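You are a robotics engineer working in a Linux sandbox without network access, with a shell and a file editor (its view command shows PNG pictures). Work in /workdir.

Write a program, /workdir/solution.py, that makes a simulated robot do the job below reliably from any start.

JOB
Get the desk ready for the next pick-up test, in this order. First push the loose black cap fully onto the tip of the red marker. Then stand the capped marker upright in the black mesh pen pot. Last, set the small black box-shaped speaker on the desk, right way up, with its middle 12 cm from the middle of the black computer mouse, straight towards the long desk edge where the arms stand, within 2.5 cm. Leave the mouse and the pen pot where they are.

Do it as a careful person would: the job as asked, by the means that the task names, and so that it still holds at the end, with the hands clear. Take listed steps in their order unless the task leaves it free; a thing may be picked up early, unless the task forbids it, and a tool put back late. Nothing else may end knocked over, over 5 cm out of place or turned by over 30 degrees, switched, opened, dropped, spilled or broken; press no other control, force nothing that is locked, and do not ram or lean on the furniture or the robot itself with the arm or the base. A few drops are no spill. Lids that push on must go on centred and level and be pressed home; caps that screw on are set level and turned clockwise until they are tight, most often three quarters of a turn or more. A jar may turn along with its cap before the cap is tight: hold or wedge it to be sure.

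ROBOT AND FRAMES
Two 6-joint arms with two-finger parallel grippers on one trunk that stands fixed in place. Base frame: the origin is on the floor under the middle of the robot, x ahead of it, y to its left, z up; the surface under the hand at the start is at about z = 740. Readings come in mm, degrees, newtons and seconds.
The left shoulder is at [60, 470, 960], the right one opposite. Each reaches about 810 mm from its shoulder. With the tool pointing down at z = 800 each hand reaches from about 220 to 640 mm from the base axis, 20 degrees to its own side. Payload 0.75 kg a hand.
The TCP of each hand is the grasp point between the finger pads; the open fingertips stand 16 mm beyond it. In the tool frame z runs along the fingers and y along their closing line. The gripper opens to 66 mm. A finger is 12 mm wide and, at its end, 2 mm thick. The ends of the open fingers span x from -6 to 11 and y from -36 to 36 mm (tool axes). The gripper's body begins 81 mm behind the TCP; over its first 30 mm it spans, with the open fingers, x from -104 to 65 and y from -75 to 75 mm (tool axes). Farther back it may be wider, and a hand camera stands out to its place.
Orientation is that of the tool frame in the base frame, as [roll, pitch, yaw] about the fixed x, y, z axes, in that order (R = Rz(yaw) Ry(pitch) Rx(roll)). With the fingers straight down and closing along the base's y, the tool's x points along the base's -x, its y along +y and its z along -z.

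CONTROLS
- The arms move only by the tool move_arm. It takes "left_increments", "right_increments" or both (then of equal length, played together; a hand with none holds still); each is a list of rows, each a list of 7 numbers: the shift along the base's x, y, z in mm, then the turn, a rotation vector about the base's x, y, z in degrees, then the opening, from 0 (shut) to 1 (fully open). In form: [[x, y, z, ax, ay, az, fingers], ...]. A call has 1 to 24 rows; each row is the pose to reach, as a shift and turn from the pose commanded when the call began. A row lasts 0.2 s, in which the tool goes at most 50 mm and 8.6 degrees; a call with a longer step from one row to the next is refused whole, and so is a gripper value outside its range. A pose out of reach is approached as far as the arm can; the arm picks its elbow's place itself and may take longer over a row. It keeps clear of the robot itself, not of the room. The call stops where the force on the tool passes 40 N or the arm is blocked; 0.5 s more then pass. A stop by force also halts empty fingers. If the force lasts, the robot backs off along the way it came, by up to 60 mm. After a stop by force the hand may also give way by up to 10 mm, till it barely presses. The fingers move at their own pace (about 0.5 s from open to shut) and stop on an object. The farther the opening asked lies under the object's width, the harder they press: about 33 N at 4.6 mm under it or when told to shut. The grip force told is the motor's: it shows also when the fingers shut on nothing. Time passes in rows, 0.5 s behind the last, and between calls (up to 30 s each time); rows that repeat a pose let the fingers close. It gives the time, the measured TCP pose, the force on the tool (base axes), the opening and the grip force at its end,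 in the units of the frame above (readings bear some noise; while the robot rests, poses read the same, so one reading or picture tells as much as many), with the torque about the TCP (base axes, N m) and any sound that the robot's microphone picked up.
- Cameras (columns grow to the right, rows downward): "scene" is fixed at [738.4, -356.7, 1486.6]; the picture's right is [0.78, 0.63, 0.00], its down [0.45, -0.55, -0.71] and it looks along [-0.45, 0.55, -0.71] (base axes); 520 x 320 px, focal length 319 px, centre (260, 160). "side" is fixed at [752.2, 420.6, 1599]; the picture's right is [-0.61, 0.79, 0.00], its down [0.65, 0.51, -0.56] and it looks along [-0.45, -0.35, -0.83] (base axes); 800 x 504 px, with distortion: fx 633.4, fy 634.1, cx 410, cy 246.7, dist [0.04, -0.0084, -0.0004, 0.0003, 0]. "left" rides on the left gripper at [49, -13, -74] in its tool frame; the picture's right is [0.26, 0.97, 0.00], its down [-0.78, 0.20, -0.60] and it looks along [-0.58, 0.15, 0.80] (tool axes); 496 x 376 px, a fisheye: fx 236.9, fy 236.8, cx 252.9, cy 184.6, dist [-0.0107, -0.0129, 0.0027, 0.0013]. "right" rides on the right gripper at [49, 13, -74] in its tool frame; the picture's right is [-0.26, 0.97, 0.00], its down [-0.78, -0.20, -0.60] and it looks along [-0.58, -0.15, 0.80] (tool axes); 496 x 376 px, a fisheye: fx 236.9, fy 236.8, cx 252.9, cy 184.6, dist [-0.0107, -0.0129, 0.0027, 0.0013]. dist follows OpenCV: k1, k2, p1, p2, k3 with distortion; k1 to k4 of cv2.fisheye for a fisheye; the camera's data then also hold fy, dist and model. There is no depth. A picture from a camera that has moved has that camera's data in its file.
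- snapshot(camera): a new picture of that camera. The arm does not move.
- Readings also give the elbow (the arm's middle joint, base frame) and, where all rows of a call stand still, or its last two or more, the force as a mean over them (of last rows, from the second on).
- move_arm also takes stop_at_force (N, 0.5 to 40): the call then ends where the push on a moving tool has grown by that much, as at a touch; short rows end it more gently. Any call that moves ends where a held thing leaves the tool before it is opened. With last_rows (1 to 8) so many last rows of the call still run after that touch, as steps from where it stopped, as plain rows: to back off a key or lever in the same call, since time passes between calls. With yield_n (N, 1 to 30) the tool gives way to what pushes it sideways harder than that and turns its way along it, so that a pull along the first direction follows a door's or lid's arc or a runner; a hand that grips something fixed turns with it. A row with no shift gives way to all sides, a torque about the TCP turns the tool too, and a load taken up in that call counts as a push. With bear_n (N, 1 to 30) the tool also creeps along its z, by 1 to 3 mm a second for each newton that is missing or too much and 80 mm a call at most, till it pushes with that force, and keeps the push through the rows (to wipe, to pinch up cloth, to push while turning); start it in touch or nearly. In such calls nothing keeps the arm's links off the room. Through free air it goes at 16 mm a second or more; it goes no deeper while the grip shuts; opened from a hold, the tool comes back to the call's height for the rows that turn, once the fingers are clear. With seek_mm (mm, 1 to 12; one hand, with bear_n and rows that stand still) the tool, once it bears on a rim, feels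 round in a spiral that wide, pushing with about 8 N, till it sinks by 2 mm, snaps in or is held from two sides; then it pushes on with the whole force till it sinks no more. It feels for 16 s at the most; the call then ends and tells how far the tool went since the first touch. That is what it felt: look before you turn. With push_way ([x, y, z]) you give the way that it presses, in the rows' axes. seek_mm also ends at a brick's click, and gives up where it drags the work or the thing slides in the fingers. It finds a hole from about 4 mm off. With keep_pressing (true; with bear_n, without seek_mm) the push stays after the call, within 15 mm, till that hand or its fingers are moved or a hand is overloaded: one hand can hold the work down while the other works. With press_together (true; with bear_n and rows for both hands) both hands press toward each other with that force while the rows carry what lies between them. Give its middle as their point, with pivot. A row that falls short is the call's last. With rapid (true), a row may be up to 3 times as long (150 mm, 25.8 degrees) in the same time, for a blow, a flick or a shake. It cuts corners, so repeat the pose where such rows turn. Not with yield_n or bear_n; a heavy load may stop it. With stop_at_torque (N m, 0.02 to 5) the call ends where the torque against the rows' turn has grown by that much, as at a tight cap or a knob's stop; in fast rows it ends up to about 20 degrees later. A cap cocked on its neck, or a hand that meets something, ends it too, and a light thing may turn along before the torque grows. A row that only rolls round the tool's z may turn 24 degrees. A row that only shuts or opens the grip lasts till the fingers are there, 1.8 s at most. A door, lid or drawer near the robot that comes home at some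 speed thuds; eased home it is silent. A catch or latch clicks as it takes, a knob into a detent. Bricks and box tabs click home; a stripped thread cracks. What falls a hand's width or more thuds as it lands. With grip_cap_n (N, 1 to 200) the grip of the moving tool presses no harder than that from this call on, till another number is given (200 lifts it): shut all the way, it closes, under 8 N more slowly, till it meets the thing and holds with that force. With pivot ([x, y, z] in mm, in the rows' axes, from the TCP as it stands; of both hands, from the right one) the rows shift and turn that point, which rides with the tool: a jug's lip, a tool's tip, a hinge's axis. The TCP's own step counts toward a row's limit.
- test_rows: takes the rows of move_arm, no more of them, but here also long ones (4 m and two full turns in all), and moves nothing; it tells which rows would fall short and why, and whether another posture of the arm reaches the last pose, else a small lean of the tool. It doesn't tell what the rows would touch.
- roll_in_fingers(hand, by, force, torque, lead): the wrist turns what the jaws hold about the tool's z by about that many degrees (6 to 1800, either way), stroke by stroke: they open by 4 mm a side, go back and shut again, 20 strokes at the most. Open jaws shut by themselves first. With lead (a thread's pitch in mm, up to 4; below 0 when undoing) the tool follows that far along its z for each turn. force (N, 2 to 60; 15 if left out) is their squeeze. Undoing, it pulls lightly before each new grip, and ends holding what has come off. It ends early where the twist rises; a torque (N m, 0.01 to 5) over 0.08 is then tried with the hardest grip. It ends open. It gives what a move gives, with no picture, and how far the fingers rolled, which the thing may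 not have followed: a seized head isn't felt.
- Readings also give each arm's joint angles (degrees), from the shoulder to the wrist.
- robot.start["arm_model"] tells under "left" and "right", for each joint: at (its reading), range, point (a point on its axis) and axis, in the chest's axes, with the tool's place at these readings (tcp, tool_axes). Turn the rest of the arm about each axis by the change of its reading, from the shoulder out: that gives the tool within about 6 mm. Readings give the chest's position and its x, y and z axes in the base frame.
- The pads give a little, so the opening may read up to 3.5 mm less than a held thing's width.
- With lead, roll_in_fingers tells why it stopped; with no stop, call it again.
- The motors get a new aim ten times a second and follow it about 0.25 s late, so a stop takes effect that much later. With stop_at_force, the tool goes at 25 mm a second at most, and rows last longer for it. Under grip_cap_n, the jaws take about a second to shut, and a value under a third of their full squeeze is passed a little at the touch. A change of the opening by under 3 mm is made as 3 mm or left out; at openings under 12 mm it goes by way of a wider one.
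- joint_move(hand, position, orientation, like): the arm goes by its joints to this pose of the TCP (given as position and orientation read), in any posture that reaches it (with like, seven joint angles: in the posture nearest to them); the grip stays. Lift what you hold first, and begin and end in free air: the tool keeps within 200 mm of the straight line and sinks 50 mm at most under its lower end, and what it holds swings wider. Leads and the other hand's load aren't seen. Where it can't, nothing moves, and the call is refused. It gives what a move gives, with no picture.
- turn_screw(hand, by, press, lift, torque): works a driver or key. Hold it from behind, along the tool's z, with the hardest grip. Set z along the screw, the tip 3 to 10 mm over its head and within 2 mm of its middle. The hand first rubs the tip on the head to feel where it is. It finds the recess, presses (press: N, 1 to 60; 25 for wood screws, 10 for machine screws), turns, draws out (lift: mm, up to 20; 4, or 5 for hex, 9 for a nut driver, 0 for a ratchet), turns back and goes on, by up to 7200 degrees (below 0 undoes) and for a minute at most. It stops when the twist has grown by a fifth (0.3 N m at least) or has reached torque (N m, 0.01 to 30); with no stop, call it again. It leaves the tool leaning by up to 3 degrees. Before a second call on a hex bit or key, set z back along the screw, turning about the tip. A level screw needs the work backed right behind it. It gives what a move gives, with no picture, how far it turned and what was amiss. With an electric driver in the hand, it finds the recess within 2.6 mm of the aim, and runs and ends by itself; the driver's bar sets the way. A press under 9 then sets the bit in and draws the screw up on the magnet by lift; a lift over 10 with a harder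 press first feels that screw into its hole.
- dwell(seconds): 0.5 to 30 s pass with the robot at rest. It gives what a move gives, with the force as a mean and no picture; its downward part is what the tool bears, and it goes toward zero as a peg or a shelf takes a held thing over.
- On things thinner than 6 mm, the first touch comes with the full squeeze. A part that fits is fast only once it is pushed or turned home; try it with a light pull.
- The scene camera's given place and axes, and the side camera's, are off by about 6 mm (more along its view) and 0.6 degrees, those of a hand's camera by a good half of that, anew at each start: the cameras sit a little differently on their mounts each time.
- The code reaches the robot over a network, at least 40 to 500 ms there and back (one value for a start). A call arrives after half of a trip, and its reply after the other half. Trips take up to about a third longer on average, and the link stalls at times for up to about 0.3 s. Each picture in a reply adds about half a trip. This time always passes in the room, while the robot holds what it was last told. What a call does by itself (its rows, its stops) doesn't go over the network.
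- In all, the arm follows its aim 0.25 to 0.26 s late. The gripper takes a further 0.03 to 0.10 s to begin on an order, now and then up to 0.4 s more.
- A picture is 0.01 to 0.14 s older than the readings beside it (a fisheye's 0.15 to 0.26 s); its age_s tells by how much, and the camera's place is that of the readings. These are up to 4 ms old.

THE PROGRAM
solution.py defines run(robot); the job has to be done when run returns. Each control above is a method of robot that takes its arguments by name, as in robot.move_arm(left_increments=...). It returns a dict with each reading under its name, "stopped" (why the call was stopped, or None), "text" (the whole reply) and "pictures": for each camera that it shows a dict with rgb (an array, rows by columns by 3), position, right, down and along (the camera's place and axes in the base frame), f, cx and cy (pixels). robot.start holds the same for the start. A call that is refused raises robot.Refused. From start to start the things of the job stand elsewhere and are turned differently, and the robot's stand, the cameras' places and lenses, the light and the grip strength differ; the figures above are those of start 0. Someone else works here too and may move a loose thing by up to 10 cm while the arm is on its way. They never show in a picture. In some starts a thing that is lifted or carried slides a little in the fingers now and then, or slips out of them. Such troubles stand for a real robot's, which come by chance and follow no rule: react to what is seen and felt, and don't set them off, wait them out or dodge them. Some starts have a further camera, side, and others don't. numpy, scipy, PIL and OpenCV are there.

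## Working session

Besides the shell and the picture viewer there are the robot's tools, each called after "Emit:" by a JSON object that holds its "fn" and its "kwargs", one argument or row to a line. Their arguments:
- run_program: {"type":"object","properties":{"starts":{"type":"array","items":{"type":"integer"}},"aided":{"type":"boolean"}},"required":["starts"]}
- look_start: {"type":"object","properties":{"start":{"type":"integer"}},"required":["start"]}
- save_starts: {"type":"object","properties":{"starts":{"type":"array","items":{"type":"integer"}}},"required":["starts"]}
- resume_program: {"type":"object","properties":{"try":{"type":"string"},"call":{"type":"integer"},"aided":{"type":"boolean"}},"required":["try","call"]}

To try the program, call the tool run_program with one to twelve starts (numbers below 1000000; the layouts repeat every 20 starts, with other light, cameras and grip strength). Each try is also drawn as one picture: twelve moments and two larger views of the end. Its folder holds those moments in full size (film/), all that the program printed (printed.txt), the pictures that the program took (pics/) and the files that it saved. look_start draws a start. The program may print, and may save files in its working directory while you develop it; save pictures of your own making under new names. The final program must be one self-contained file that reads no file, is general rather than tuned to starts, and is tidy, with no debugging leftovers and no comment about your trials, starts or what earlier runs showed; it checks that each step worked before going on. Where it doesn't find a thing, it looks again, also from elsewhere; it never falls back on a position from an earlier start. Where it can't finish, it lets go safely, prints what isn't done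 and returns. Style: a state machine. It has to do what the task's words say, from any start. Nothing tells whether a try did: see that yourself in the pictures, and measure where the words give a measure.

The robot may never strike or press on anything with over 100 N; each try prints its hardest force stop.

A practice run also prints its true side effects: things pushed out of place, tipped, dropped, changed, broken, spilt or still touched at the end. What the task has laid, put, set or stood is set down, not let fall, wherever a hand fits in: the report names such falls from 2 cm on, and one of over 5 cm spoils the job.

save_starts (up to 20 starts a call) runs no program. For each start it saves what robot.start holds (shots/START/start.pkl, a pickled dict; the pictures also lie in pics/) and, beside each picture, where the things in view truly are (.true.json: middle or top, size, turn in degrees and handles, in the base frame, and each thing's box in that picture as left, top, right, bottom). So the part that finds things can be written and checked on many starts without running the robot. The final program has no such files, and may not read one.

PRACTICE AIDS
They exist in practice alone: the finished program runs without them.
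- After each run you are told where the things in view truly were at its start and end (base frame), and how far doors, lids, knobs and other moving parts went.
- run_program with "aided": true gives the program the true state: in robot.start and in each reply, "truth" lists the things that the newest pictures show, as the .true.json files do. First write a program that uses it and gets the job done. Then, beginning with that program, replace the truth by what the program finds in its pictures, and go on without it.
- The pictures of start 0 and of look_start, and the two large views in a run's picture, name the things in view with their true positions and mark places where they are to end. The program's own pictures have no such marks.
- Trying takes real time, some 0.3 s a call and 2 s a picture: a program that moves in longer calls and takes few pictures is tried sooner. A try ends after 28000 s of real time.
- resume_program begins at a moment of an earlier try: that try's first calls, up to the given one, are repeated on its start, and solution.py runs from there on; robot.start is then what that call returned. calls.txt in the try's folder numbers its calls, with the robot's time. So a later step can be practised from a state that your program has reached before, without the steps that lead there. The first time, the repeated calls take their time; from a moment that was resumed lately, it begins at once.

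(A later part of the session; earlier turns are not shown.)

View /workdir/v/a.png

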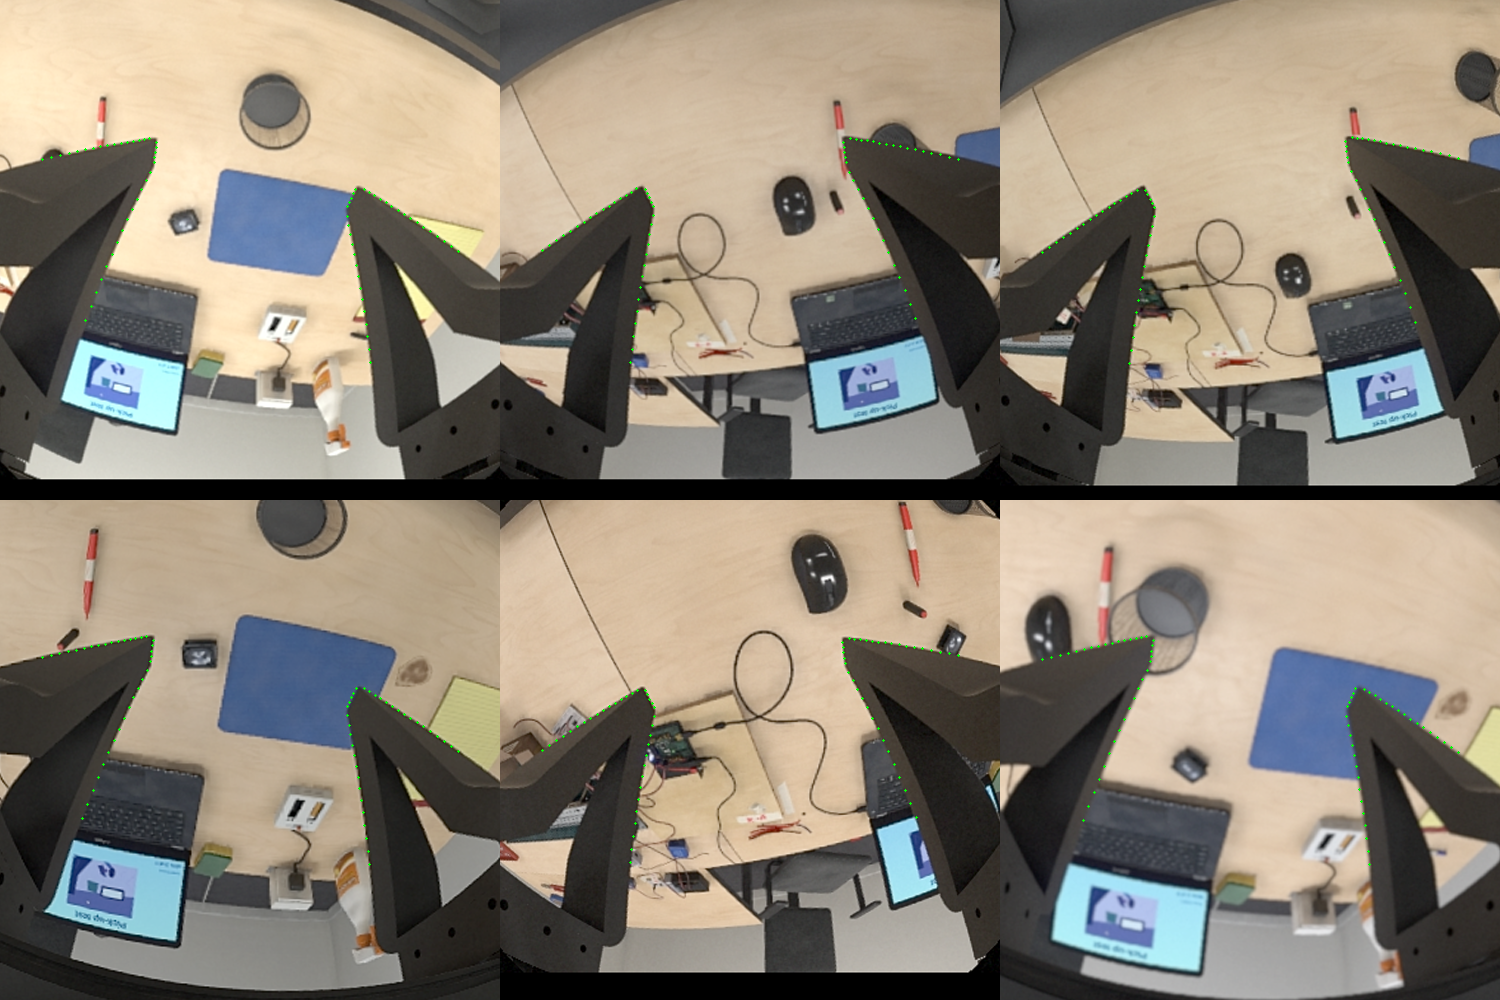

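```bash
cd /workdir; python3 - <<'EOF'
import pickle,numpy as np
np.set_printoptions(precision=2,suppress=True,linewidth=200)
st=pickle.load(open('shots/3/start.pkl','rb'))
for h in('left','right'):
    m=st['arm_model'][h]; print(h); [print('  ',k,np.array(v).tolist()) for k,v in m.items()]
print([k for k in st if not k.startswith(('left','right'))]); print(st['text'][:1500])
print({k:(v if k!='rgb' else v.shape) for k,v in st['pictures']['left'].items()})
EOF
grep -n -i "stop" runs/00[4-7]_start3/printed.txt | head
```

```text
left
   at [59.67, 10.55, 0.0, 69.14, 0.07, 100.98, 59.61]
   range [[-175.0, 175.0], [-104.0, 70.0], [0.0, 0.0], [2.0, 178.0], [-175.0, 175.0], [-105.0, 126.0], [-175.0, 175.0]]
   point [[60.0, 470.0, -48.0], [60.0, 470.0, 0.0], [60.0, 470.0, 0.0], [117.3, 372.1, 284.0], [216.7, 202.2, 319.8], [266.4, 117.3, 337.7], [265.6, 118.3, 233.0]]
   axis [[0.0, 0.0, -1.0], [0.8631, 0.505, 0.0], [0.0, 0.0, 0.0], [0.8631, 0.505, 0.0], [-0.4968, 0.8492, -0.179], [0.8632, 0.5048, -0.0012], [0.0069, -0.0094, 0.9999]]
   slides [False, False, False, False, False, False, False]
   tcp [265.1, 119.2, 138.0]
   tool_axes [[-1.0, 0.0004, 0.0061], [0.0005, 1.0, 0.0094], [-0.0061, 0.0094, -0.9999]]
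right
   at [59.82, 10.44, 0.0, 69.53, -0.13, 100.6, 59.75]
   range [[-175.0, 175.0], [-104.0, 70.0], [0.0, 0.0], [2.0, 178.0], [-175.0, 175.0], [-105.0, 126.0], [-175.0, 175.0]]
   point [[60.0, -470.0, -48.1], [60.0, -470.0, 0.0], [60.0, -470.0, 0.0], [116.8, -372.4, 284.2], [215.8, -202.1, 319.1], [265.3, -117.0, 336.5], [265.0, -118.0, 231.7]]
   axis [[0.0, 0.0, 1.0], [-0.8644, 0.5028, 0.0], [0.0, 0.0, 0.0], [-0.8644, 0.5028, 0.0], [0.4951, 0.8512, 0.1741], [-0.8642, 0.5031, -0.0022], [-0.0032, -0.0098, -0.9999]]
   slides [False, False, False, False, False, False, False]
   tcp [264.8, -119.0, 136.7]
   tool_axes [[-1.0, 0.0, 0.0024], [0.0, 1.0, -0.0098], [-0.0024, -0.0098, -1.0]]
['stopped', 'text', 't', 'chest position', 'chest axes', 'pictures', 'arm_model']
t: 0.0
left_position: [265.0, 119.2, 1098.1]
left_orientation: [179.5, -0.3, 180.0]
left_wrist_force: [1.0, -0.8, 0.5]
left_ft_torque: [0.01, 0.0, -0.03]
left_opening: 66.0
left_grip_force: 0.1
left_joint angles: [59.7, 10.6, 0.0, 69.1, 0.1, 101.0, 59.6]
left_elbow: [116.9, 372.0, 1244.0]
right_position: [264.9, -118.9, 1096.9]
right_orientation: [-179.4, -0.1, -180.0]
right_wrist_force: [0.2, -0.6, -0.5]
right_ft_torque: [0.08, 0.0, -0.02]
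right_opening: 66.0
right_grip_force: 0.1
right_joint angles: [59.8, 10.4, 0.0, 69.5, -0.1, 100.6, 59.7]
right_elbow: [117.0, -371.9, 1243.8]
chest position: [0.1, -0.1, 959.9]
chest axes: [[1.0, 0.0, 0.0], [0.0, 1.0, 0.0], [0.0, 0.0, 1.0]]
{'position': array([ 216.4,  105.5, 1171.8]), 'right': array([-0.26,  0.97,  0.01]), 'down': array([0.78, 0.2 , 0.59]), 'along': array([ 0.57,  0.16, -0.8 ]), 'f': 236.9, 'cx': 252.9, 'cy': 184.6, 'fy': 236.8, 'dist': array([-0.01, -0.01,  0.  ,  0.  ]), 'model': 'fisheye', 'age_s': 0.16, 'rgb': (376, 496, 3)}
runs/007_start3/printed.txt:1:0 [333.3  17.7 968.1] [288.6  -9.2 957.1] F 15.0 -15.9 [10.5  6.9  8.3] [ -9.1 -18.4  -1.8] {'stopped': None, 't': 102.6, 'stops so far': '1, the hardest at 63 N'}
runs/007_start3/printed.txt:3:1 [333.3  17.4 966.3] [288.8  -9.6 955.5] F 16.9 -21.0 [10.9 11.   8. ] [-11.3 -23.2  -4.4] {'stopped': None, 't': 104.1, 'stops so far': '1, the hardest at 63 N'}
runs/007_start3/printed.txt:5:2 [333.6  17.3 964.5] [289.   -9.9 953.6] F 18.8 -26.6 [13.6  9.1  9.4] [-14.2 -29.9  -5.5] {'stopped': None, 't': 105.6, 'heard': 'snap', 'stops so far': '1, the hardest at 63 N'}
runs/007_start3/printed.txt:7:3 [334.4  17.3 962.9] [289.7  -9.9 952. ] F 20.7 -28.9 [15.2 11.2  8.8] [-15.7 -31.5  -6.4] {'stopped': None, 't': 107.0, 'stops so far': '1, the hardest at 63 N'}
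runs/007_start3/printed.txt:9:4 [335.2  17.9 961.1] [290.7  -9.5 950.6] F -1.6 -3.9 [-1.1 -0.3 -1.3] [-1.  -5.7 -1.3] {'stopped': 'stopped in row 3 (right hand): the force on the tool passed its limit at 40 N (the readings are from after the stop); the commanded pose is now the measured one', 't': 108.5, 'stops so far': '2, the hardest at 63 N', 'stopped in row 3 (right hand)': 'the force on the tool passed its limit at 40 N (the readings are from after the stop); the commanded pose is now the measured one'}
```

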